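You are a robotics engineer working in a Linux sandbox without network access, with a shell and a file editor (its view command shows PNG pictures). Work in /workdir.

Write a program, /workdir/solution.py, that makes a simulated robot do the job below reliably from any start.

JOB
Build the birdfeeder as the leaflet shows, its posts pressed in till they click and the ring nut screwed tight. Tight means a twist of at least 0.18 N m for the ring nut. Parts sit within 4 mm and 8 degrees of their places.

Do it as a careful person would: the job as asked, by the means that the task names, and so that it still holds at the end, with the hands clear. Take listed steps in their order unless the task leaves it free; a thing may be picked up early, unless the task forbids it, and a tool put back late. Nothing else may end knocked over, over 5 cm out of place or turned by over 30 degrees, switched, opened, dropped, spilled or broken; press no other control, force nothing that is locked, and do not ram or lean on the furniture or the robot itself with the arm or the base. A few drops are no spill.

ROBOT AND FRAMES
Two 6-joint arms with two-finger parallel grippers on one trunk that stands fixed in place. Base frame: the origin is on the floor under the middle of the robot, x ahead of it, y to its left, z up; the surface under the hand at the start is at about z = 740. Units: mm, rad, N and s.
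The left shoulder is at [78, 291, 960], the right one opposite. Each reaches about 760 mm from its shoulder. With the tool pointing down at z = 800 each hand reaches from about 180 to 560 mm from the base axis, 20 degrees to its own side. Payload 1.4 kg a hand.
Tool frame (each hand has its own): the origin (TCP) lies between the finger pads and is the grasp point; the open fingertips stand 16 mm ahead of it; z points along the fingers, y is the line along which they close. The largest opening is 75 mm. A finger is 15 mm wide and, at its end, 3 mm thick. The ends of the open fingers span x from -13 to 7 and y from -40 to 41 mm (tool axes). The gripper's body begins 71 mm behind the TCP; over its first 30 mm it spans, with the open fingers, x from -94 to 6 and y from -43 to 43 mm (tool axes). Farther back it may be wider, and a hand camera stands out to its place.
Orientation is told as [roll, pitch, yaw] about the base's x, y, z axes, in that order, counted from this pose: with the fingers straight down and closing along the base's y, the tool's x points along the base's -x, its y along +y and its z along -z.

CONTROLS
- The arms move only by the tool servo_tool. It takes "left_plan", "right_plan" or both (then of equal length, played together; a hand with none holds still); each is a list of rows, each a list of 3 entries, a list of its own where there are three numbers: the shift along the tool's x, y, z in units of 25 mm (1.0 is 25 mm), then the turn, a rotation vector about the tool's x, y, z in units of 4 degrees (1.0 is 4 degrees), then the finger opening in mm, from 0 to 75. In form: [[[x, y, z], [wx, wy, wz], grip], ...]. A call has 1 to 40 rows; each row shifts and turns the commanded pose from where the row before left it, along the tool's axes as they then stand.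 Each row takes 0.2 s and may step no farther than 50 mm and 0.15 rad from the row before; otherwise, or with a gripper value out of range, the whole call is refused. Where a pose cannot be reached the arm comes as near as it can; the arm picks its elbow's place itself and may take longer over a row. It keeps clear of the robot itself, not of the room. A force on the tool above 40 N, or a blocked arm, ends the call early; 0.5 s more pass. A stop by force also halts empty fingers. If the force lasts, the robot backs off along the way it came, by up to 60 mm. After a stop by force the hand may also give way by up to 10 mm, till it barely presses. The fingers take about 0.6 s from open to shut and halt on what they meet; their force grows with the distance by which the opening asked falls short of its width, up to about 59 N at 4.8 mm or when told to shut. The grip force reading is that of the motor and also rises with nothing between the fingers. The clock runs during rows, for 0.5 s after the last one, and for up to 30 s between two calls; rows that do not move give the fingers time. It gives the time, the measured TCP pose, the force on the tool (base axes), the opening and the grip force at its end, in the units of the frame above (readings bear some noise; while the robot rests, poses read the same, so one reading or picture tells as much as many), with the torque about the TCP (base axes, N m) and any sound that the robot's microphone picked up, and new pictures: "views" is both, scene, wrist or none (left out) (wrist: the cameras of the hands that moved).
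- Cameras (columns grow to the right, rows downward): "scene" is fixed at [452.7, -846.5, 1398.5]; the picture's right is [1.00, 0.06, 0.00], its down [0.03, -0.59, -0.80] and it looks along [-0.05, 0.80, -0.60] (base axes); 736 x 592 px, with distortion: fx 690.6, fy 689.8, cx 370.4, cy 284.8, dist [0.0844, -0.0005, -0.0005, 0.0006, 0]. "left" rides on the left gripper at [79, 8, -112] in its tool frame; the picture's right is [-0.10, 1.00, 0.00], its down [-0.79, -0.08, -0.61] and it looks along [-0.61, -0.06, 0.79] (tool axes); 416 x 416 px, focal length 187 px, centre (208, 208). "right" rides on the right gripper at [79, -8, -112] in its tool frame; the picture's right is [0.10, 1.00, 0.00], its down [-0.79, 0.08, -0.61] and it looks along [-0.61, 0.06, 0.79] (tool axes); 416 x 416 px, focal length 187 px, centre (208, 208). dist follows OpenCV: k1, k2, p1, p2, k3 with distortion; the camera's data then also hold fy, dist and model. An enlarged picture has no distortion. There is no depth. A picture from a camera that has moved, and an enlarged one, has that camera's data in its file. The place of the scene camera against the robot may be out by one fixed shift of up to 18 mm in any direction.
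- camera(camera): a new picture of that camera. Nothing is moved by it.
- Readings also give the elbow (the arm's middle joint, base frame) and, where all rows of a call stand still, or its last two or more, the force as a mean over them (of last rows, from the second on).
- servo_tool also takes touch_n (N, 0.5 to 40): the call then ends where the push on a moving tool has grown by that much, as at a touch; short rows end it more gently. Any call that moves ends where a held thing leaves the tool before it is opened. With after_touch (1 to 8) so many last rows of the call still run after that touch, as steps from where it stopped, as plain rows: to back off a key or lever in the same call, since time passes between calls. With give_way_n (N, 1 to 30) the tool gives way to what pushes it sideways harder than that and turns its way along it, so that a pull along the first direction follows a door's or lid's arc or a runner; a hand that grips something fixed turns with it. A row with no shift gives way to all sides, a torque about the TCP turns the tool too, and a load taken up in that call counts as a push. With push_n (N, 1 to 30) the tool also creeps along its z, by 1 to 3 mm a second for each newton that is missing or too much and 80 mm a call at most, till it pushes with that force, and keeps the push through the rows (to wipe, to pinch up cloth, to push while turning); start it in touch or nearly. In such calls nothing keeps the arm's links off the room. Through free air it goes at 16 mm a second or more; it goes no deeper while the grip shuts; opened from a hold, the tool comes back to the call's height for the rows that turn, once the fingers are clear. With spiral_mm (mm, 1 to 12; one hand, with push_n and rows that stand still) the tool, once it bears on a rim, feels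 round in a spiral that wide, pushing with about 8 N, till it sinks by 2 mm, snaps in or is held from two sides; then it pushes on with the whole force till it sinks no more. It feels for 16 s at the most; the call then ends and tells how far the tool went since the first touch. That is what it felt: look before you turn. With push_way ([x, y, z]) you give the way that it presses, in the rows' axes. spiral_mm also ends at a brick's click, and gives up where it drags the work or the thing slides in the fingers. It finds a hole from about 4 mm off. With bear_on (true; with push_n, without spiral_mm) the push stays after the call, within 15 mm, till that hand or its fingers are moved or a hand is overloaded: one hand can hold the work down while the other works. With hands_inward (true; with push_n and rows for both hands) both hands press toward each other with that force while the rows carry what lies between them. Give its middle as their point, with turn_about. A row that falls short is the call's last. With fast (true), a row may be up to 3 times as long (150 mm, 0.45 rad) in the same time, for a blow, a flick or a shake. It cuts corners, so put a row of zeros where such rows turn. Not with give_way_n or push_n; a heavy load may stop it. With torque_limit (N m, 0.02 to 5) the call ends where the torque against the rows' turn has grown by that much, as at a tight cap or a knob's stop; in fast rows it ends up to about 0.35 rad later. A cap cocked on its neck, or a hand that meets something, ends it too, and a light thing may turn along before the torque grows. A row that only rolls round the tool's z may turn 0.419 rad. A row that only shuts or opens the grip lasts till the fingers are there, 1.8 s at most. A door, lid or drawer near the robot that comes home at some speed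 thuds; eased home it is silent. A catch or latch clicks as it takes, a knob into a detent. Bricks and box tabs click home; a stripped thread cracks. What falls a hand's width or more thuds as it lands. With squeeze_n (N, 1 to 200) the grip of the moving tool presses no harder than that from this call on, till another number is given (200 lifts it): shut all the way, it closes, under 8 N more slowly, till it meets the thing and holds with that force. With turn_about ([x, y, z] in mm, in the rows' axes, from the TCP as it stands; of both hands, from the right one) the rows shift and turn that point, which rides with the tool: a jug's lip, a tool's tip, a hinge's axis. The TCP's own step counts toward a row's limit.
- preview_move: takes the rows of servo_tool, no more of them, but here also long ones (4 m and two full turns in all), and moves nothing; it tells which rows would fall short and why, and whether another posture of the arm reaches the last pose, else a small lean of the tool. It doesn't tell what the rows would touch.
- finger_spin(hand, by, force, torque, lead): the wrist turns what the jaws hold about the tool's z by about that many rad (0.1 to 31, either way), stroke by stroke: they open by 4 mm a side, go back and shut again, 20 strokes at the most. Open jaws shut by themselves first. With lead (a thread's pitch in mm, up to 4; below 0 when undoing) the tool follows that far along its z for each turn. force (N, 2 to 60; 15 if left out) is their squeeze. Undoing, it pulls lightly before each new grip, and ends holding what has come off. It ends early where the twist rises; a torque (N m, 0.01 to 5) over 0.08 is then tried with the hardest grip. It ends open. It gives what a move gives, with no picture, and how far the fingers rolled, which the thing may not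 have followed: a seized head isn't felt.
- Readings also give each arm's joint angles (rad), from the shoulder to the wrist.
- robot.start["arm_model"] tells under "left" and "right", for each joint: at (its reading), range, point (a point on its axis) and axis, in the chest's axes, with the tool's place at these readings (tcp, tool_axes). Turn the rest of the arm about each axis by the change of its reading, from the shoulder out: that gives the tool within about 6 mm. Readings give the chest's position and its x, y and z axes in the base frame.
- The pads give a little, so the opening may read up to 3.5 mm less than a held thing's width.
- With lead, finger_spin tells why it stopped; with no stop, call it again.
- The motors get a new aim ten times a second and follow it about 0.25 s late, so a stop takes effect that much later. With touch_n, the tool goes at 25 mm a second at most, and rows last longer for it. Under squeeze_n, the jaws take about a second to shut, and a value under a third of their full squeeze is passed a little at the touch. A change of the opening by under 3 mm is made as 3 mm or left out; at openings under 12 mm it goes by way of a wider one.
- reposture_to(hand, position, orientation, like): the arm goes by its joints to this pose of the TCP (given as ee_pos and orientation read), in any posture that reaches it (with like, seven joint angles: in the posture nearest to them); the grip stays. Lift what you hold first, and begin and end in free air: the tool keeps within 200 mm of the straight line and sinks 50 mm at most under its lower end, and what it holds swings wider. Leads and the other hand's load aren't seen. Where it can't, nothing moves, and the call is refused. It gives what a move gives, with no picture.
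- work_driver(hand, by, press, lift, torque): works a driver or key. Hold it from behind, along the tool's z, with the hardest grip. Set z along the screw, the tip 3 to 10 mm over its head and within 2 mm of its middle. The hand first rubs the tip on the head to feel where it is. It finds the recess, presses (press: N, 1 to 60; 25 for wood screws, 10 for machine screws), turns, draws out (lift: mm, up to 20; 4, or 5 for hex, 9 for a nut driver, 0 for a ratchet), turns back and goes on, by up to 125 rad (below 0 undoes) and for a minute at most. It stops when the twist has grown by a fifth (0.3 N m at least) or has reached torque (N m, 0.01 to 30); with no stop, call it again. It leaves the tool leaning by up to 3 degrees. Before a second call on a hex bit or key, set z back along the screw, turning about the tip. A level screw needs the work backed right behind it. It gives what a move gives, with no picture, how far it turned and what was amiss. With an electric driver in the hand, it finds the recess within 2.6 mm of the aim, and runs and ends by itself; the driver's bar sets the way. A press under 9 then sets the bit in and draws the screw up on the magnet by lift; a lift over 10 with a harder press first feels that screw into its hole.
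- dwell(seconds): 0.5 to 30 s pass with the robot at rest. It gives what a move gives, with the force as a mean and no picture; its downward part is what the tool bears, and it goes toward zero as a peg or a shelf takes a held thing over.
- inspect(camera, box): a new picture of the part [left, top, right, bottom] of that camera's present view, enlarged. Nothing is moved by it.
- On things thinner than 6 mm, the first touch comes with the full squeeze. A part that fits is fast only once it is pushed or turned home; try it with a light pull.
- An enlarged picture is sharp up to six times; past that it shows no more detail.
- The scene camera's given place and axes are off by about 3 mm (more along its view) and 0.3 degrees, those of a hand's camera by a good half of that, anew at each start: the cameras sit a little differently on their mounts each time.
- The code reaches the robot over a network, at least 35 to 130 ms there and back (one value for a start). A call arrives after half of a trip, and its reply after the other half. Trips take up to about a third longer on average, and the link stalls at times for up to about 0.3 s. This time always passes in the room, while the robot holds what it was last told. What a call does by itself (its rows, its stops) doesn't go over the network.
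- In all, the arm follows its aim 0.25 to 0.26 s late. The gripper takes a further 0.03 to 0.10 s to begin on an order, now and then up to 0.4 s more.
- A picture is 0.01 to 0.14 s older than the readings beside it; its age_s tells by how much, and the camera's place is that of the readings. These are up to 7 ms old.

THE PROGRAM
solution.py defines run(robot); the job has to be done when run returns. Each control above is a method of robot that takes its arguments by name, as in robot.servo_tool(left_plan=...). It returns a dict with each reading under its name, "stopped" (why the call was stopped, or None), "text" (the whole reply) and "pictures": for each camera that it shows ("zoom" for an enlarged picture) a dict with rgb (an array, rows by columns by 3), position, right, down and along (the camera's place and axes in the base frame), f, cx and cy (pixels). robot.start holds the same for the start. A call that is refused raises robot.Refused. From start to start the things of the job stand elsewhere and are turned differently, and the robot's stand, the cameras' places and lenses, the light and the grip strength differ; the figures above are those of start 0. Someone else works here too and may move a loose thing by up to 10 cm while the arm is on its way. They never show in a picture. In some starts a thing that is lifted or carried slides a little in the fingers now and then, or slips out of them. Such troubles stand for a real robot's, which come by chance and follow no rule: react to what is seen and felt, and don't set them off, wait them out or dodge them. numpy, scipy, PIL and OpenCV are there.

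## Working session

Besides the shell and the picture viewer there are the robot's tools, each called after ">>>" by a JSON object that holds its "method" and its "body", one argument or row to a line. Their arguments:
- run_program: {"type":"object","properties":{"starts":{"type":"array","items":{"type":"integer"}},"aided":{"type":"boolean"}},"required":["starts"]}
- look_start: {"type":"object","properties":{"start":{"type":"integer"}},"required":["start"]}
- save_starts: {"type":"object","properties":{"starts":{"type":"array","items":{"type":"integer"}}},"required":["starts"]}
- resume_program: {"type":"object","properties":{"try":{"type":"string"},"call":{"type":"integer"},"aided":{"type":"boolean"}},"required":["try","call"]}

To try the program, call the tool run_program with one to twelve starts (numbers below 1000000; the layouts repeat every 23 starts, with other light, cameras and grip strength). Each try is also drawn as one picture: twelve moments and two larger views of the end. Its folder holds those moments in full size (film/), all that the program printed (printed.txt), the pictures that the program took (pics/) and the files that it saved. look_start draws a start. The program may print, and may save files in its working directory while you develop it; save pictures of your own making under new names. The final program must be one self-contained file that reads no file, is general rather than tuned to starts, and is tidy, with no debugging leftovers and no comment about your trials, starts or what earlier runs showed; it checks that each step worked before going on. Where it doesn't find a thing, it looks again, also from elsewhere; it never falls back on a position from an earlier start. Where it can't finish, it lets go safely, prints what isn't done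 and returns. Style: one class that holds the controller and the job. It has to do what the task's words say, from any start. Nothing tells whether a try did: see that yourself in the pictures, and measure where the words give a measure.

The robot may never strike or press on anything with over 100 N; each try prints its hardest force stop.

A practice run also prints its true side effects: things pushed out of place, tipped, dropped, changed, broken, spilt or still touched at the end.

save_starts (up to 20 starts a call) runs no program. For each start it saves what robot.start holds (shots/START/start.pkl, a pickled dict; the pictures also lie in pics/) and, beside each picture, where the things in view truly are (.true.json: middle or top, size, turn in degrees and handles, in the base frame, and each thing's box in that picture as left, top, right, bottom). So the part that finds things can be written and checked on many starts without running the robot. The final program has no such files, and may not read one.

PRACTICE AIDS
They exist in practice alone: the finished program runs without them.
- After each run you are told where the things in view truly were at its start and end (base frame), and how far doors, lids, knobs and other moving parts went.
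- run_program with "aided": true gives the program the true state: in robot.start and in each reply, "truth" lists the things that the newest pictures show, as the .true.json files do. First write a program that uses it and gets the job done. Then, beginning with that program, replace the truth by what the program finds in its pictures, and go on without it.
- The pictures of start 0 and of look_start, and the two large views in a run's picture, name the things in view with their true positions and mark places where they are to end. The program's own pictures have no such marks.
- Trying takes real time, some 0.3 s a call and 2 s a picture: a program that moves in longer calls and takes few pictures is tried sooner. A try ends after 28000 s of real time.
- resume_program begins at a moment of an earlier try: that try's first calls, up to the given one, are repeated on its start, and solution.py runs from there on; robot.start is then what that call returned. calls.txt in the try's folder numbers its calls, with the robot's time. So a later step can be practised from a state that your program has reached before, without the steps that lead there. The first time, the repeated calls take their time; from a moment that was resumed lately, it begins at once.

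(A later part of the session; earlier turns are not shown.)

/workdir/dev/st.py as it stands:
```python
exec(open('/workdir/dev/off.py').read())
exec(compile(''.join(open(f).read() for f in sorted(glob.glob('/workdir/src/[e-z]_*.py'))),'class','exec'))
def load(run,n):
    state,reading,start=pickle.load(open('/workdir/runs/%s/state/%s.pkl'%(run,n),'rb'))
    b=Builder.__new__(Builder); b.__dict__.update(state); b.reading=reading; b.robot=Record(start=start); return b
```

```bash
cd /workdir && cat src/a_geom.py src/c_vision.py
```

```text
"""Builds the birdfeeder with two soft arms, guided by the cameras on the hands.

Poses are 4 x 4 matrices (or stacks of them) in mm. A part's own frame has its origin in the
middle of its foot and its z pointing up, as the part stands in the finished feeder.
"""
from itertools import product
from types import SimpleNamespace as Record

import cv2
import numpy as np
from numpy import cos, pi, radians, sin
from numpy.linalg import inv, norm
from scipy.ndimage import binary_fill_holes
from scipy.optimize import least_squares
from scipy.sparse.csgraph import dijkstra
from scipy.spatial.distance import cdist
from scipy.spatial.transform import Rotation

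TABLE = 740.0


# ---------------------------------------------------------------- poses

def shift(x=0.0, y=0.0, z=0.0):
    x, y, z = np.broadcast_arrays(x, y, z)
    out = np.tile(np.eye(4), x.shape + (1, 1))
    out[..., :3, 3] = np.stack([x, y, z], -1)
    return out


def about(axis, angle):
    out = np.tile(np.eye(4), np.shape(angle) + (1, 1))
    i, j = (axis + 1) % 3, (axis + 2) % 3
    out[..., i, i] = out[..., j, j] = cos(angle)
    out[..., j, i], out[..., i, j] = sin(angle), -sin(angle)
    return out


def pose(position=(0, 0, 0), rotvec=(0, 0, 0)):
    out = np.eye(4)
    out[:3, :3], out[:3, 3] = cv2.Rodrigues(np.array(rotvec, float))[0], position
    return out


def turn_of(frame):
    return Rotation.from_matrix(frame[..., :3, :3]).as_rotvec()


def carry(frame, points):
    return np.asarray(points, float) @ frame[..., :3, :3].swapaxes(-1, -2) + (
        frame[..., None, :3, 3] if frame.ndim > 2 else frame[:3, 3])


def nudged(frame, step, pivot):
    """The frame shifted by step[:3] and turned about the pivot by step[3:], in the outer axes."""
    return pose(pivot + step[:3], step[3:]) @ shift(*-pivot) @ frame


def gap(start, end):
    """The step that nudges one frame, about its origin, onto the other."""
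    return np.r_[end[:3, 3] - start[:3, 3], turn_of(end @ inv(start))]


def abreast(start, end, frame):
    """The pose on the straight line through start and end that is abreast of the frame."""
    step = gap(start, end)
    return nudged(start, step * ((frame - start)[:3, 3] @ step[:3]) / (step[:3] @ step[:3] + 1e-6), start[:3, 3])


def padded(points, margin):
    """The corners of a cube round each of the points."""
    return (points[:, None] + margin * np.array(list(product((-1, 1), repeat=3)))).reshape(-1, 3)


def yaw_of(frame):
    return np.arctan2(frame[1, 0], frame[0, 0])


def unit(vectors):
    return vectors / np.maximum(norm(vectors, axis=-1, keepdims=True), 1e-9)


def pointing(yaw, tilt):
    """The tool with its fingers swung up from straight down by tilt, toward the heading yaw."""
    return about(2, yaw) @ about(1, pi - tilt)


def read_pose(reply, hand):
    turn = Rotation.from_euler('xyz', reply[hand + '_orientation'])
    return pose(reply[hand + '_ee_pos'], turn.as_rotvec()) @ about(1, pi)


def camera_pose(picture):
    axes = Rotation.from_matrix(np.array([picture[key] for key in ('right', 'down', 'along')]).T)
    return pose(picture['position'], axes.as_rotvec())


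# ---------------------------------------------------------------- arms

LOW = np.array([-2.583, -1.536, 0.4, -1.536, 0.035, -2.059])
HIGH = np.array([3.019, 2.059, 3.054, 1.536, 3.107, 2.059])
WRIST = np.array([-44, 0, -166.3])
UPPER_ARM, FOREARM, FOREARM_ANGLE = 264, np.hypot(245, 60), np.arctan2(60, 245)
LEVERS = np.array([650, 650, 480, 280, 210, 150])
SOFTNESS = np.array([3.5, 2.7, 2.7, 50, 45, 45]) * 1e-6


def arm_model(side, values=np.zeros(14)):
    """An arm's errors: how far its root is shifted and leans, its joints' offsets, and their sag."""
    root = shift(60, 300 * side, 960) @ pose(values[:3], (*radians(values[3:5]), 0))
    return Record(side=side, root=root, offsets=radians(values[5:11]), sag=radians(values[11:14]))


def bending(model, joints):
    """How far the joints truly stand from their readings."""
    upper, fore, hand = np.moveaxis(np.cumsum(joints[..., 1:4], -1), -1, 0)
    at_wrist = 1.7 * sin(hand) - 0.4 * cos(hand)
    at_elbow = at_wrist + 4.4 * sin(fore) - 1.1 * cos(fore)
    out = np.zeros_like(joints) + model.offsets
    out[..., 1:4] += model.sag * np.stack([at_elbow + 7.9 * sin(upper), at_elbow, at_wrist], -1)
    return out


def links(model, joints):
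    """Frames of the upper arm, forearm, wrist and tool for these joint readings."""
    side, q = model.side, np.moveaxis(joints + bending(model, joints), -1, 0)
    upper = model.root @ about(2, -side * q[0]) @ shift(20) @ about(1, q[1])
    fore = upper @ shift(z=UPPER_ARM) @ about(1, q[2] - pi / 2)
    wrist = fore @ shift(245, 0, 60) @ about(1, q[3] - pi / 2)
    tool = (wrist @ shift(z=-74) @ about(0, side * (q[4] - pi / 2)) @ about(2, side * q[5])
            @ about(1, pi) @ shift(*-WRIST))
    return upper, fore, wrist, tool


def joints_for(model, tool):
    """Joint readings for tool poses; the elbow comes out straight where they are too far off."""
    side, tool = model.side, inv(model.root) @ tool
    x, y, z = np.moveaxis((tool @ shift(*WRIST))[..., :3, 3], -1, 0)
    heading = np.arctan2(y, x)
    m = about(2, -heading) @ tool @ about(1, pi)
    pitch = np.arctan2(m[..., 0, 2], m[..., 2, 2])
    out, up = np.hypot(x, y) - 20 + 74 * sin(pitch), z + 74 * cos(pitch)
    bend = np.arccos(np.clip((out ** 2 + up ** 2 - UPPER_ARM ** 2 - FOREARM ** 2)
                             / (2 * UPPER_ARM * FOREARM), -1, 1))
    shoulder = np.arctan2(out, up) - np.arctan2(FOREARM * sin(bend), UPPER_ARM + FOREARM * cos(bend))
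    elbow = bend + FOREARM_ANGLE
    true = np.stack([-side * heading, shoulder, elbow, pitch + pi - shoulder - elbow,
                     pi / 2 - side * np.arcsin(np.clip(m[..., 1, 2], -1, 1)),
                     side * np.arctan2(m[..., 1, 0], m[..., 1, 1])], -1)
    return true - bending(model, true - bending(model, true))


def winding(model, joints, point, force):
    """How far past these readings the soft joints must be aimed to exert the force at a point."""
    local = carry(inv(links(model, joints)[3]), [point])
    levers = (carry(links(model, joints + 1e-4 * np.eye(6))[3], local)[:, 0] - point) / 1e-4
    return SOFTNESS * (levers @ force)


def leeway(joints):
    return np.minimum(joints - LOW, HIGH - joints).min(-1)


def balls_along(start, end, radius, pitch):
    """Rows of x, y, z and radius."""
    count = int(np.ceil(norm(np.subtract(end, start)) / pitch)) + 1
    return np.c_[np.linspace(start, end, count), np.full(count, radius)]


FINGER = np.vstack([
    balls_along((back + r, r, z), (7 - r, r, z), r, max(5, 1.5 * r))
    for z, back, r in ((14.5, -7, 1.5), (10, -11, 2), (4, -16, 2.7), (-3, -22, 3.4), (-11, -29, 4.3),
                       (-20, -37, 6), (-31, -48, 8.5), (-44, -66, 11), (-55, -94, 12))])
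PALM = np.vstack([balls_along((-85, y, -74), (-5, y, -74), 14, 16) for y in (-34, -17, 0, 17, 34)]
                 + [balls_along((-44, 0, -105), (-44, 0, -165), 33, 20),
                    balls_along((-80, 0, -100), (-80, 0, -100), 20, 20),
                    balls_along((-10, 0, -122), (70, 0, -122), 11, 10)])
ARM = (balls_along((0, 0, 170), (0, 0, 264), 55, 50),
       np.vstack([balls_along((0, 0, 0), (60, 0, 60), 58, 45), balls_along((100, 0, 60), (245, 0, 60), 46, 36)]),
       np.vstack([balls_along((45, 0, -74), (75, 0, -74), 48, 30), balls_along((0, 0, 0), (30, 0, -35), 44, 30)]))


def hand_balls(side, opening):
    finger = FINGER + (0, opening / 2, 0, 0)
    return np.vstack([finger, finger * (1, -1, 1, 1), PALM, [(86, 8 * side, -121, 21)]])


def placed_balls(frames, balls):
    radii = np.broadcast_to(balls[:, 3:], frames.shape[:-2] + (len(balls), 1))
    return np.concatenate([carry(frames, balls[:, :3]), radii], -1)


def arm_balls(model, joints, tool_balls):
    return np.concatenate([placed_balls(frames, balls) for frames, balls
                           in zip(links(model, joints), ARM + (tool_balls,))], -2)


# ---------------------------------------------------------------- pictures

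PICTURE = 416
INDEPENDENT_SAMPLES = 20
CLOSE, NEAR, FAR = (2.5, 2, 1.5), (6, 4, 3, 2, 2, 1.5), (12, 8, 6, 4, 3, 2, 2, 1.5)


def gradients(image):
    smooth = cv2.GaussianBlur(image.astype(np.float32), (0, 0), 0.8)
    return dict(dx=cv2.Scharr(smooth, -1, 1, 0) / 32, dy=cv2.Scharr(smooth, -1, 0, 1) / 32)


def view_of(picture, camera, balls):
    """A picture with its gradients, the camera's pose, and the hand's balls that may hide things."""
    return Record(rgb=picture['rgb'], f=picture['f'], centre=np.array([picture['cx'], picture['cy']]) - 0.5,
                  camera=camera, balls=balls[(balls[:, :3] - camera[:3, 3]) @ camera[:3, 2] > balls[:, 3] + 15],
                  **gradients(picture['rgb']))


def shadowless(view):
    """The view with gradients of hue alone."""
    return Record(**{**vars(view), **gradients(60 * np.diff(np.log(view.rgb + 12.0)))})


def pixels(view, points):
    local = carry(inv(view.camera), points)
    return local[..., :2] / np.maximum(local[..., 2:], 1e-3) * view.f + view.centre


def at_height(view, spots, height):
    rays = np.c_[(np.atleast_2d(spots) - view.centre) / view.f, np.ones(np.size(spots) // 2)] @ view.camera[:3, :3].T
    return view.camera[:3, 3] + rays * (height - view.camera[2, 3]) / np.minimum(rays[:, 2:], -1e-3)


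def outline(shape, eye):
    """Points and directions of the shape's edges and contours, as seen from eye."""
    points, along, radius, core = np.split(shape.edges, (3, 6, 7), axis=1)
    out = unit(np.cross(along, points - eye))
    out = radius * out + core * np.sign(out.round(3))
    bars = radius[:, 0] > 0
    x, y, z, r, slope, side = shape.flanks.T
    ratio = (r + slope * (eye[2] - z)) / np.maximum(np.hypot(eye[0] - x, eye[1] - y), 1e-6)
    angle = np.arctan2(eye[1] - y, eye[0] - x) + side * np.arccos(np.clip(ratio, -1, 1))
    rim = np.c_[x + r * cos(angle), y + r * sin(angle), z]
    up = unit(np.c_[slope * cos(angle), slope * sin(angle), np.ones(len(z))]) * (np.abs(ratio) < 1)[:, None]
    return np.vstack([points + out, (points - out)[bars], rim]), np.vstack([along, along[bars], up])


def hidden(shape, eye, points, grow=-0.15):
    """Which points the shape's solids hide from eye."""
    rays = points - eye
    rays[np.abs(rays) < 1e-9] = 1e-9
    middle, half = shape.blocks[:, None, :3], shape.blocks[:, None, 3:] + grow
    a, b = (middle - half - eye) / rays, (middle + half - eye) / rays
    enter, leave = np.minimum(a, b).max(2), np.maximum(a, b).min(2)
    out = ((enter < leave) & (enter < 1) & (leave > 0)).any(0)
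    for x, y, foot, top, r, slope in shape.lathes:
        a, b = (foot - grow - eye[2]) / rays[:, 2], (top + grow - eye[2]) / rays[:, 2]
        enter, leave = np.maximum(np.minimum(a, b), 0), np.minimum(np.maximum(a, b), 1)
        off, r, growth = eye[:2] - (x, y), r + grow + slope * (eye[2] - foot), slope * rays[:, 2]
        a, b = (rays[:, :2] ** 2).sum(1) - growth ** 2, rays[:, :2] @ off - r * growth
        t = np.array([enter, leave, np.clip(-b / np.where(np.abs(a) < 1e-9, 1e-9, a), enter, leave)])
        out |= (enter < leave) & (((a * t + 2 * b) * t).min(0) + off @ off < r * r)
    return out


def in_sight(view, points, obstacles):
    eye = view.camera[:3, 3]
    spots = pixels(view, points)
    seen = (spots > 3).all(1) & (spots < np.array(view.rgb.shape[1::-1]) - 4).all(1)
    seen &= (points - eye) @ view.camera[:3, 2] > 20
    rays, centres = unit(points - eye), view.balls[:, :3] - eye
    reach = np.minimum(rays @ centres.T, norm(points - eye, axis=1)[:, None])
    seen &= ((centres ** 2).sum(1) - reach * (2 * rays @ centres.T - reach) > (view.balls[:, 3] + 0.7) ** 2).all(1)
    for shape, where in obstacles:
        back = inv(where)
        seen[seen] = ~hidden(shape, carry(back, eye), carry(back, points[seen]), 0.3)
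    return seen


def samples(view, shape, where, obstacles=()):
    """The shape's visible edge points: in its own frame, in the picture, and their normals there."""
    eye = carry(inv(where), view.camera[:3, 3])
    points, along = outline(shape, eye)
    seen = ~hidden(shape, eye, points) & (norm(np.cross(along, unit(points - eye)), axis=1) > 0.2)
    seen[seen] = in_sight(view, carry(where, points[seen]), obstacles)
    points, along = points[seen], along[seen]
    spots = pixels(view, carry(where, points))
    along = unit(pixels(view, carry(where, points + 0.1 * along)) - spots)
    return points, spots, along[:, ::-1] * (-1, 1)


def edge_strength(view, spots, normals, taps=(0,)):
    """The colour gradient across edges, at several spots for each normal."""
    maps = [(spots + tap * normals[:, None, ::-1] * (1, -1)).astype(np.float32) for tap in taps]
    dx, dy = (sum(cv2.remap(d, m, None, cv2.INTER_LINEAR) for m in maps) for d in (view.dx, view.dy))
    nx, ny = normals.T.astype(np.float32)[:, :, None, None]
    return np.maximum(norm(dx * nx + dy * ny, axis=2) - norm(dx * ny - dy * nx, axis=2), 0) / len(taps)


def nearest_edges(view, spots, normals, reach):
    """How far along its normal each spot has an edge, and a weight for it."""
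    steps = np.arange(-reach - 1, reach + 1.01, 0.5)
    g = edge_strength(view, spots[:, None] + steps[:, None] * normals[:, None], normals, (-1.5, 0, 1.5))
    middle = g[:, 2:-2]
    peak = (middle >= g[:, 1:-3]) & (middle > g[:, 3:-1]) & (middle >= g[:, :-4]) & (middle >= g[:, 4:])
    score = peak * middle / (middle + 8) * np.exp(-(steps[2:-2] / reach) ** 2)
    k, rows = score.argmax(1) + 2, np.arange(len(spots))
    a, b, c = g[rows, k - 2], g[rows, k], g[rows, k + 2]
    offset = steps[k] + np.clip(0.5 * (a - c) / np.minimum(a - 2 * b + c, -1e-6), -0.5, 0.5)
    return offset, (score.max(1) > 0) * b * b / (b * b + 16)


def best_slide(view, spots, normals, reach):
    """The shift in the picture that lays the spots on edges best, and how well."""
    pick = np.linspace(0, len(spots) - 1, min(len(spots), 150)).astype(int)
    steps = np.linspace(-reach, reach, 2 * int(min(reach / 1.5, 20)) + 1)
    grid = np.stack(np.meshgrid(steps, steps), -1).reshape(-1, 2)
    g = edge_strength(view, spots[pick, None] + grid, normals[pick])
    score = (g / (g + 6)).mean(0) * np.exp(-0.15 * (grid ** 2).sum(1) / reach ** 2)
    return grid[score.argmax()], score.max()


def fit(views, shape, start, spread, obstacles=(), search=0, anchor=None, reaches=NEAR, where=None):
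    """Fits the shape's pose to the edges in the views.

    spread is how far its anchor point is expected to lie from start: mm along and degrees about
    the outer axes. The result's quality is the share of the edge points in view that were found,
    and its doubt is the covariance of a step about its pivot.
    """
    anchor = shape.middle if anchor is None else anchor
    prior = np.diag(np.r_[spread[:3], radians(spread[3:])] ** -2.0)
    where, first = start if where is None else where, carry(start, anchor)
    for reach in reaches:
        found = []
        for view in views:
            points, spots, normals = samples(view, shape, where, obstacles)
            if len(points) > 5:
                spots = spots + (best_slide(view, spots, normals, search)[0] if search else 0)
                offset, weight = nearest_edges(view, spots, normals, reach)
                found.append((view, points, spots + offset[:, None] * normals, normals, weight))
        if not found:
            return Record(pose=start, quality=0.0, count=0, seen=0, pivot=first, doubt=inv(prior))
        for scale in (0.6 * reach + search, 0.45 * reach, 0.3 * reach, 0.3 * reach):
            pivot = carry(where, anchor)
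            information, good = prior.copy(), []
            pull = -prior @ np.r_[pivot - first, turn_of(where @ inv(start))]
            for view, points, targets, normals, weight in found:
                world = carry(where, points)
                local = carry(inv(view.camera), world)
                flat = local[:, :2] / local[:, 2:]
                miss = ((targets - flat * view.f - view.centre) * normals).sum(1)
                slope = np.c_[normals, -(normals * flat).sum(1)] * view.f / local[:, 2:] @ view.camera[:3, :3].T
                slope = np.c_[slope, np.cross(world - pivot, slope)]
                trust = weight / (1 + (miss / scale) ** 2) ** 2
                trust *= min(1, INDEPENDENT_SAMPLES / (trust.sum() + 1e-9))
                information += slope.T @ (slope * trust[:, None])
                pull += slope.T @ (trust * miss)
                good += list((np.abs(miss) < 1.2) & (weight > 0.2))
            where = nudged(where, np.linalg.solve(information, pull), pivot)
        search = 0
    return Record(pose=where, quality=np.mean(good), count=sum(good), seen=len(good), pivot=pivot,
                  doubt=inv(information))


def worth(found):
    return found.count * found.quality


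def doubt_at(found, point, frame=np.eye(4)):
    """A fit's covariance for a step about a point; frame is that in which the fit was made."""
    turn = frame[:3, :3]
    change = np.block([[turn, np.cross(point - carry(frame, found.pivot), np.eye(3)) @ turn], [np.zeros((3, 3)), turn]])
    return change @ found.doubt @ change.T


def depth_doubt(view, point, spread):
    ray = np.r_[unit(point - view.camera[:3, 3]) * spread, 0, 0, 0]
    return np.outer(ray, ray)


def locate(views, shape, start, spread, obstacles, anchor, slide, enough=0.8, plane=(0, 1)):
    """Fits from beginnings up to slide mm off along two outer axes, till a fit is good enough."""
    scale = views[0].f / norm(views[0].camera[:3, 3] - carry(start, anchor))
    best = fit(views, shape, start, spread, obstacles, slide * scale, anchor, FAR)
    count = int(np.clip((slide * scale / 9) ** 2, 4, 36))
    for k in range(count):
        if best.quality > enough:
            break
        step = np.r_[0, 0, 0, radians(spread[3:]) * sin(k * np.array([1.7, 2.9, 4.1]))]
        step[list(plane)] = np.array([cos(2.4 * k), sin(2.4 * k)]) * slide * np.sqrt(k / count)
        found = fit(views, shape, start, spread, obstacles, np.clip(slide * scale / count ** 0.5, 6, 24), anchor, FAR,
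                    nudged(start, step, carry(start, anchor)))
        best = max(best, found, key=worth)
    return best


CALIBRATION_SPREAD = np.r_[[12] * 3, [0.7] * 2, 0.8, 1, 1, [2.5] * 3, 0.1, 0.15, 0.5, [0.4] * 3, radians([0.2] * 3)]


def level(where):
    return shift(*where[:2, 3], TABLE) @ about(2, yaw_of(where))


def calibration(side, mount, sightings, datum=None):
    """The arm model and camera mount that explain the sightings, and each sighting's miss in mm.

    A sighting holds the joint readings, the pose of a landmark on the table as the camera saw it
    there, the landmark's number, and how many mm it may be out. datum is the first landmark's pose, if known.
    """
    reads, seen, marks, spreads = (np.array(column) for column in zip(*sightings))
    marks = np.unique(marks, return_inverse=True)[1]
    as_read = links(arm_model(side), reads)[3]
    first = (as_read @ mount @ seen)[np.unique(marks, return_index=True)[1]]

    def unpacked(values):
        return arm_model(side, values), nudged(mount, values[14:20], np.zeros(3))

    def misses(values):
        model, camera = unpacked(values)
        x, y, yaw = values[20:].reshape(-1, 3)[marks].T
        tools, where = links(model, reads)[3], shift(x, y, TABLE) @ about(2, yaw)
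        error = where @ inv(tools @ camera @ seen)
        middle = (tools[..., 3] + where[..., 3])[..., None] / 2
        return np.c_[(error @ middle - middle)[:, :3, 0], turn_of(error) * 200], (tools - as_read)[:, :3, 3].mean(0)

    def costs(values):
        miss, drift = misses(values)
        tie = [] if datum is None else gap(datum, shift(*values[20:22]) @ about(2, values[22]))[[0, 1, 5]] * (2, 2, 400)
        return np.r_[(miss / spreads[:, None]).ravel(), drift / 4, tie, values[:20] / CALIBRATION_SPREAD]

    start = np.r_[np.zeros(20), np.ravel([(*where[:2, 3], yaw_of(where)) for where in first])]
    values = least_squares(costs, start, method='lm').x
    return *unpacked(values), np.abs(misses(values)[0]).max(1)


def tints(view):
    """Per pixel: the logarithms of red over green, green over blue, and green; and whether the table may show."""
    size = len(view.rgb)
    x, y, _ = at_height(view, np.indices((size, size))[::-1].reshape(2, -1).T, TABLE).T.reshape(3, size, size)
    free = np.ones((size, size), np.uint8)
    depth = (view.balls[:, :3] - view.camera[:3, 3]) @ view.camera[:3, 2]
    for spot, radius, far in zip(pixels(view, view.balls[:, :3]), view.balls[:, 3], depth):
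        cv2.circle(free, tuple(int(c) for c in spot), int(1.15 * (radius + 3) * view.f / far), 0, -1)
    red, green, blue = np.moveaxis(np.log(cv2.GaussianBlur(view.rgb.astype(np.float32), (0, 0), 0.7) + 6), 2, 0)
    return np.dstack([red - green, green - blue, green]), (free > 0) & (x > 100) & (x < 950) & (np.abs(y) < 750)


def table_tint(view):
    tint, free = tints(view)
    table = tint[free]
    table = table[table[:, 2] >= np.median(table[:, 2])]
    return np.median(table[table[:, 1] <= np.percentile(table[:, 1], 70), :2], axis=0)


def colours(view, table):
    """Masks of the parts' colours, judged against the table's tint, and of where the table may show."""
    tint, free = tints(view)
    a, b, green = np.moveaxis(tint - (*table, 0), 2, 0)
    width = int(60 * view.f / max(view.camera[2, 3] - TABLE, 100)) | 1
    shade = green - cv2.morphologyEx(green, cv2.MORPH_CLOSE, np.ones((width, width), np.uint8))
    verdant, wood = a < -0.15, (a > 0.18) & (a < 0.55) & (b > 0.05) & (b < 0.55)
    amber = (a > 0.2) & (a < 0.7) & (b > 0.3)
    masks = dict(base=wood | verdant | amber, frame=wood, post=wood, pane=amber, rack=wood | amber, roof=verdant,
                 perch=verdant, cup=binary_fill_holes(a > 0.48),
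                 cone=(b > 0.45) & (a > 0) & (a < 0.33) & (b > 2.5 * a),
                 nut=(a > -0.08) & (a < 0.45) & (b > 1.2 * a) & (b - 0.3 * shade > 0.22) & (b > 0.03),
                 washer=(shade < -0.5) & (np.abs(a) < 0.15) & (b < 0.06))
    return {kind: mask & free for kind, mask in masks.items()}, free


def silhouette(view, solids, where, border):
    """The outline of the solids filled in, with a margin round it, and its corner in the picture."""
    polygons = [pixels(view, carry(where, corners)).clip(-400, 800) for corners in solids]
    every = np.vstack(polygons)
    corner = np.floor(every.min(0)).astype(int) - border
    canvas = np.zeros((np.ceil(every.max(0)).astype(int) + border + 1 - corner)[::-1], np.uint8)
    for polygon in polygons:
        cv2.fillConvexPoly(canvas, cv2.convexHull(np.round((polygon - corner) * 8).astype(np.int32)), 1, 8, 3)
    return canvas, corner


def likeness(view, mask, free, solids, where, reach):
    """Slides the solids' silhouette over the mask. Returns the best score and the pose there."""
    inside, corner = silhouette(view, solids, where, 6)
    around = cv2.dilate(inside, np.ones((11, 11), np.uint8)) - cv2.dilate(inside, np.ones((3, 3), np.uint8))
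    size = (inside.shape[1] + 2 * reach, inside.shape[0] + 2 * reach)
    cut = np.array([[1, 0, reach - corner[0]], [0, 1, reach - corner[1]]], float)
    mask, free = (cv2.warpAffine(image, cut, size) for image in (mask, free))
    inside, around = (np.float32(image / max(image.sum(), 1)) for image in (inside, around))
    score = (cv2.matchTemplate(mask, 1.3 * inside - around, cv2.TM_CCORR)
             - 0.3 * cv2.matchTemplate(free, inside, cv2.TM_CCORR))
    _, best, _, spot = cv2.minMaxLoc(score)
    middle = carry(where, np.vstack(solids).mean(0))
    return best, shift(*(at_height(view, pixels(view, middle) + spot - reach, middle[2])[0] - middle)) @ where


def guesses(view, mask, free, solids, attitudes):
    """For each patch of the mask, the poses on the table that would explain it, the best first."""
    corners = np.vstack(solids)
    size = np.ptp(corners, axis=0).max()
    count, _, stats, centres = cv2.connectedComponentsWithStats(
        cv2.morphologyEx(mask.astype(np.uint8), cv2.MORPH_CLOSE, np.ones((3, 3), np.uint8)))
    out = []
    for (_, _, width, height, area), centre in zip(stats[1:], centres[1:]):
        scale = view.f / ((at_height(view, centre, TABLE)[0] - view.camera[:3, 3]) @ view.camera[:3, 2])
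        if area < 12 or not 0.5 < max(width, height) / (size * scale) < 5:
            continue
        shrink = min(1.0, 48 / (size * scale))
        small = Record(camera=view.camera, f=view.f * shrink, centre=(view.centre + 0.5) * shrink - 0.5)
        images = [cv2.resize(np.float32(image), None, fx=shrink, fy=shrink, interpolation=cv2.INTER_AREA)
                  for image in (mask, free)]
        options = []
        for family in attitudes:
            tries = []
            for attitude in family:
                middle = carry(attitude, corners.mean(0)) + (0, 0, TABLE)
                where = shift(*(at_height(view, centre, middle[2])[0] - middle)) @ shift(z=TABLE) @ attitude
                for reach in (int(max(width, height) * shrink / 2) + 4, 5, 2):
                    score, where = likeness(small, *images, solids, where, reach)
                tries.append(Record(score=score, pose=where))
            options.append(max(tries, key=lambda option: option.score))
        out.append(sorted(options, key=lambda option: -option.score))
    return sorted(out, key=lambda options: -options[0].score)
```

View /workdir/pics/a.png

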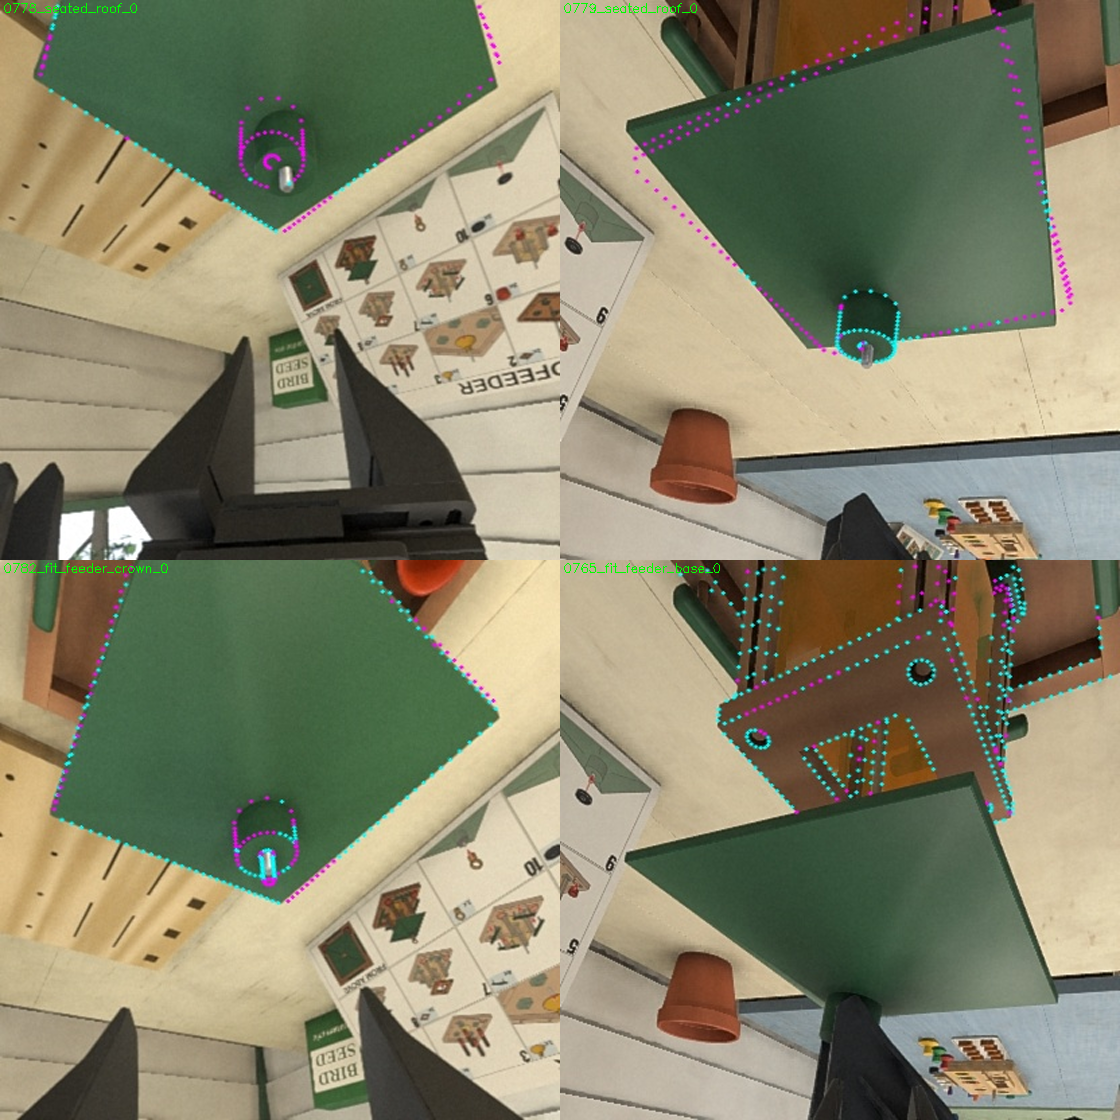

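View /workdir/pics/b.png

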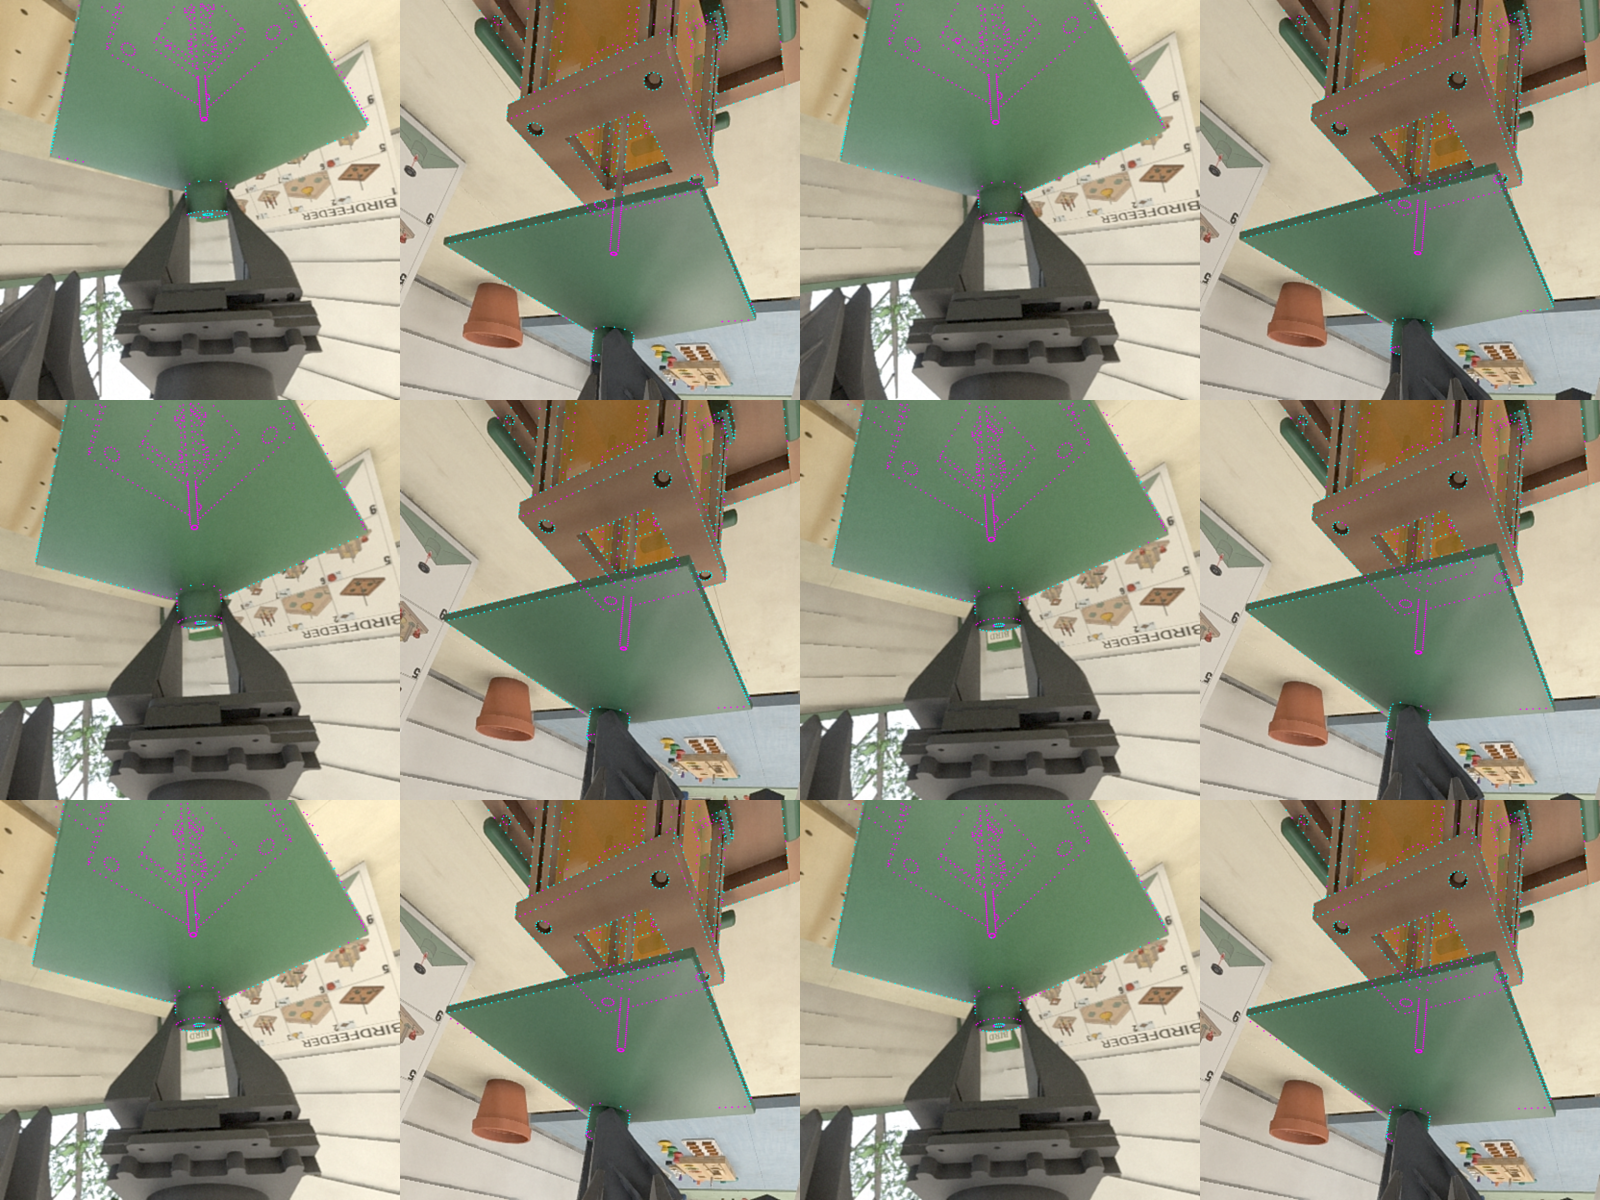

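```bash
cd /workdir && cat top.sh sl.sh; cat /tmp/s4.py; python3 /tmp/s4.py 050_start28 762 778 left 2>&1 | cut -c1-220 | tail -30; python3 /tmp/s4.py 050_start28 762 778 right 2>&1 | cut -c1-220 | tail -30
```

```text
#!/bin/bash
# top.sh RUN KIND [n]: log from the first install of KIND
awk "/install $2/{f=1} f" runs/$1/log.txt | grep -v "measure_load $\|-> None\|CHECKPOINT\|line_up $\|offset\|watch  $\|take $\|plan  *$\|grasp $\|lower $\|enter $\|seated $\|redirect" | sed -E 's/ lag.*//; s/ [0-9]+s [0-9]*w\]/]/; s/ +/ /g; s/\[ /[/g; s/ \]/]/g; s/([0-9]\.[0-9])[0-9]/\1/g' | cut -c1-${4:-150} | head -${3:-60}
#!/bin/bash
# short log
cut -c1-190 runs/$1/log.txt | grep -v "fit_feeder\|measure_load $\|-> None\|CHECKPOINT lined\|line_up $\|offset\|watch  $\|take $\|plan  $\|^  \|lower $\|let_go $\|enter $\|step<\|fit measure_load" | sed 's/ lag.*//; s/ [0-9]*w\]/]/; s/  */ /g'
exec(open('/workdir/dev/st.py').read())
import sys
run=sys.argv[1]; a,bn=int(sys.argv[2]),int(sys.argv[3]); name=sys.argv[4]
mv=pickle.load(open('/workdir/runs/%s/moves.pkl'%run,'rb'))
for m in mv:
    if a<=m['n']<=bn:
        r=m['r']; k=m['k']
        print(m['n'],len(k.get(name+'_plan',[])),{x:y for x,y in k.items() if 'plan' not in x},np.round(r[name+'_ee_pos'],1),np.round(r[name+'_joint angles'],2),'F',r[name+'_contact_force'],'T',r[name+'_torque'][2],'w',r[name+'_width'])
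763 4 {} [ 430.8   57.7 1034.7] [ 0.56  0.2   0.    1.49  0.76  1.49 -0.1 ] F [2.2, -0.5, -0.5] T 0.0 w 28.8
766 4 {'touch_n': 8} [ 431.7   58.2 1020.2] [ 0.56  0.2   0.    1.56  0.69  1.49 -0.1 ] F [4.5, -2.5, 1.1] T -0.02 w 28.8
767 12 {'touch_n': 12} [431.8  59.4 989.6] [ 0.56  0.19  0.    1.69  0.56  1.5  -0.1 ] F [-4.2, 2.3, -3.2] T -0.01 w 28.2
768 13 {} [431.1  59.1 989.5] [ 0.56  0.2   0.    1.68  0.57  1.49 -0.12] F [4.8, -3.1, 0.2] T -0.07 w 28.2
769 7 {'touch_n': 12} [430.9  59.6 982.4] [ 0.56  0.19  0.    1.71  0.54  1.49 -0.11] F [-4.2, 2.1, -2.8] T -0.02 w 28.2
770 13 {} [430.4  59.  982.8] [ 0.56  0.2   0.    1.7   0.55  1.5  -0.11] F [5.4, -2.9, -0.2] T -0.02 w 28.2
771 6 {'touch_n': 12} [430.2  59.6 981.3] [ 0.56  0.19  0.    1.72  0.53  1.5  -0.11] F [-5.4, 2.2, 0.0] T 0.03 w 28.2
772 13 {} [429.6  60.2 978.3] [ 0.56  0.2   0.    1.73  0.53  1.49 -0.1 ] F [0.2, 0.1, -2.8] T -0.02 w 28.2
773 6 {'touch_n': 12} [429.4  60.  953.9] [ 0.56  0.2   0.    1.82  0.43  1.49 -0.1 ] F [-4.1, 1.9, 0.0] T -0.02 w 28.2
774 13 {} [431.1  59.7 953. ] [ 0.56  0.21  0.    1.82  0.42  1.49 -0.1 ] F [4.3, -0.6, 2.4] T -0.05 w 28.2
775 1 {'squeeze_n': 200} [431.5  60.2 952.9] [ 0.55  0.21  0.    1.82  0.42  1.49 -0.11] F [0.6, 0.1, -0.2] T 0.01 w 36.3
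776 2 {} [431.5  60.2 952.9] [ 0.55  0.21  0.    1.82  0.42  1.49 -0.11] F [-0.6, 0.0, -0.4] T 0.0 w 36.3
777 9 {} [ 428.3   59.5 1053.1] [ 0.56  0.21  0.    1.41  0.84  1.49 -0.1 ] F [-4.2, 2.4, -2.9] T 0.01 w 36.3
763 0 {} [ 365.6  -59.8 1093.4] [ 0.53 -0.04  0.    1.6   0.82  1.14 -0.39] F [-0.5, -0.8, 0.5] T -0.06 w 18.9
766 0 {'touch_n': 8} [ 365.6  -59.7 1093.4] [ 0.53 -0.04  0.    1.6   0.82  1.14 -0.39] F [-0.5, 0.0, 0.0] T -0.07 w 18.9
767 0 {'touch_n': 12} [ 365.6  -59.9 1093.4] [ 0.53 -0.04  0.    1.6   0.82  1.14 -0.39] F [0.0, -0.2, -0.7] T -0.02 w 18.9
768 0 {} [ 365.6  -59.9 1093.4] [ 0.53 -0.04  0.    1.6   0.82  1.14 -0.39] F [0.3, 0.0, 0.6] T 0.02 w 18.9
769 0 {'touch_n': 12} [ 365.7  -60.1 1093.5] [ 0.53 -0.04  0.    1.6   0.82  1.14 -0.39] F [-0.6, -0.4, -1.2] T -0.07 w 18.9
770 0 {} [ 365.8  -60.  1093.5] [ 0.53 -0.04  0.    1.6   0.82  1.14 -0.39] F [0.1, 0.5, 0.2] T -0.05 w 18.9
771 0 {'touch_n': 12} [ 365.9  -60.2 1093.5] [ 0.52 -0.04  0.    1.6   0.82  1.14 -0.39] F [-0.2, -0.5, 0.2] T 0.04 w 18.9
772 0 {} [ 365.9  -60.1 1093.6] [ 0.52 -0.04  0.    1.6   0.82  1.14 -0.39] F [0.0, 0.7, -0.2] T 0.0 w 18.9
773 0 {'touch_n': 12} [ 366.1  -60.1 1093.7] [ 0.52 -0.04  0.    1.6   0.82  1.14 -0.39] F [-0.9, -0.2, -2.1] T -0.02 w 18.9
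774 0 {} [ 366.2  -60.1 1093.8] [ 0.52 -0.04  0.    1.6   0.82  1.14 -0.39] F [-1.4, 1.0, -0.5] T 0.0 w 18.9
775 0 {'squeeze_n': 200} [ 366.2  -60.  1093.9] [ 0.52 -0.04  0.    1.6   0.82  1.14 -0.39] F [-0.6, -0.4, -0.9] T -0.02 w 18.9
776 0 {} [ 366.2  -60.  1093.9] [ 0.52 -0.04  0.    1.6   0.82  1.14 -0.39] F [-1.2, 0.1, -1.2] T -0.02 w 18.9
777 0 {} [ 366.2  -60.  1094. ] [ 0.52 -0.04  0.    1.6   0.82  1.14 -0.39] F [0.0, 0.5, -1.1] T -0.03 w 18.9
```

```bash
cd /workdir && ./top.sh 050_start28 roof 70 190 | tail -42; cat dev/x_job.py; wc -l dev/tail.py
```

```text
[762] seen None [-0.6 -1.2 82.7] rot [-0.2 -0.0 -0.0] F [2.1, -0.5, 0.3]
[763] step<enter [0.3 0.4 84.7] rot [0.0 -0.0 0.0] F [2.2, -0.5, -0.5]
[764] fit fit_feeder base q0.0 0 [0. 0. 0. 0. -0. 0.]
[765] fit fit_feeder base q0.8 311 [0.0 0.0 -0.0 0. 0. 0.0]
[765] seen None [0.7 -0.4 82.9] rot [-0.1 -0.0 0.0] F [2.2, -0.5, -0.5]
[766] glide<enter [0.9 -1.1 68.9] rot [-0.1 -0.2 0.0] F [4.5, -2.5, 1.1]
[767] reply {'stopped': "stopped in row 8 (left hand): the force on the tool changed by as much as was asked; the commanded pose now lies on the row's line, as far along as the tool got"} []
[767] glide<lower [2.6 -1.9 38.3] rot [-0.1 -0.8 0.0] F [-4.2, 2.3, -3.2]
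[769] reply {'stopped': "stopped in row 4 (left hand): the force on the tool changed by as much as was asked; the commanded pose now lies on the row's line, as far along as the tool got"} []
[769] glide<lower [3.2 -0.7 31.2] rot [-0.0 -0.4 -0.3] F [-4.2, 2.1, -2.8]
[771] reply {'stopped': "stopped in row 3 (left hand): the force on the tool changed by as much as was asked; the commanded pose now lies on the row's line, as far along as the tool got"} []
[771] glide<lower [3.3 -0.4 30.1] rot [0.0 -0.8 -0.0] F [-5.4, 2.2, 0.0]
[773] reply {'stopped': "stopped in row 6 (left hand): the force on the tool changed by as much as was asked; the commanded pose now lies on the row's line, as far along as the tool got"} []
[773] glide<lower [4.2 0.6 2.7] rot [0. -0.4 -0.0] F [-4.1, 1.9, 0.0]
[774] let_go base
[778] fit seated roof q0.2 43 [-1.1 1.5 -2.9 1.7 -1.6 -3.3]
[779] fit seated roof q0.3 72 [1.3 1.2 3.7 0.6 1.3 -0.2]
[782] fit fit_feeder crown q0.6 149 [-0.7 8.3 0.3 1.5 1.3 -6.4]
[783] fit seated roof q0.7 135 [-0.3 0.2 0.3 0.2 0.6 -0.5]
[783] -> True
[783] install washer
[783] search ['base', 'rack', 'washer'] 
[783] plan washer
[783] plan left v8.8 [268.9 102.4] -90/24/0 -> [0. 0.] -30/22/0 rel 0.0 grip [-0.0 2.7 18.2]
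[785] fit measure washer q0.9 82 [0.2 0.3 -0.6 -0.0 0.1 -0.]
[788] fit measure washer q0.9 80 [1.2 1.3 -0.6 0.0 0.0 -0.]
[791] held 24.4 [0.5 0. -0.7 0. -0. -0.]
[795] fit fit_feeder crown q0.7 156 [-1.5 2.4 0.1 0.4 0.8 -0.8]
[797] fit fit_feeder crown q0.7 145 [2.7 -1.1 -0.3 -0.0 -0.1 -1.0]
[797] eye [-237.1 -114.3 31.4] 24/73/0
[798] fit fit_feeder crown q0.6 76 [0. 0.2 0.1 -0.1 0.0 -0.1]
[799] fit fit_feeder crown q0.5 47 [-0.1 -0.1 0.5 0.0 0.0 -0.0]
[799] seen None [-2.1 4.7 35.5] rot [0.4 0.3 0.3] F [-2.9, 1.5, -2.2]
[800] step<line_up [0.3 1.2 22.9] rot [0.3 0.3 0.6] F [4.5, -3.5, 1.8]
[801] fit fit_feeder crown q0.6 63 [0.0 -0.8 0.8 -0.1 -0.0 -0.0]
[802] fit fit_feeder crown q0.4 45 [-0.4 -0.1 0.0 0.0 0.0 -0.]
[802] fit fit_feeder crown q0.5 53 [-4.3 -0.7 0.3 0.1 0.5 0.0]
[802] seen None [0.8 0.9 21.6] rot [0.1 -0.1 0.7] F [4.5, -3.5, 1.8]
[803] step<enter [0.2 -0.2 19.2] rot [-0.1 -0.1 0.4] F [-4.1, 2.5, -2.4]
[804] fit fit_feeder crown q0.6 64 [0.3 -0.4 -0.8 -0.0 0.0 -0.0]
[805] fit fit_feeder crown q0.6 56 [-0.1 -0.1 0.0 -0. 0. 0.]
[805] seen None [0.2 -0.8 20.2] rot [-0.2 -0.3 0.3] F [-4.1, 2.5, -2.4]
_ti=Builder.install
def install(b,kind):
    b.p=b.task if any(a.load for a in b.arms) else None; r=_ti(b,kind); checkpoint('placed '+kind); return r
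Builder.install=install
_take=Builder.grasp
def grasp(b,p): b.p=p; return _take(b,p)
Builder.grasp=grasp
wrap('line_up',lambda b,r,p:checkpoint('lined '+p.thing.kind)); wrap('install'); wrap('screw'); wrap('hand_over'); wrap('take'); wrap('withdraw')
for name in ('seated','strayed','redirect','find_base'): wrap(name,lambda b,r,*p:log('  ->',r))
_rec=Builder.recover
def recover(b):
    e=sys.exc_info()[1]
    if type(e) is not RuntimeError: log('BUG',traceback.format_exc())
    checkpoint('trouble'); b.trouble=getattr(b,'trouble',0)+1
    for a in b.arms: b.look(a)
    log('TROUBLE',e,[(t['name'],t['centre'],t.get('tilt')) for t in DEV.proxy.truth or [] if b.task and b.task.thing.kind in t['name']]); _rec(b)
Builder.recover=recover
wrap('nut_height',lambda b,r,*a:log('  h',r and round(r,2),b.base.pose[:2,3]))
_survey=Builder.survey
def run(robot):
    b,resumed=begin(robot)
    def survey(b):
        if not resumed: _survey(b); checkpoint('survey')
    Builder.survey=survey
    try: b.build(); log('END',b.flaws)
    except Exception: log(traceback.format_exc()); print('EXC'); checkpoint('exc')
111 dev/tail.py
```

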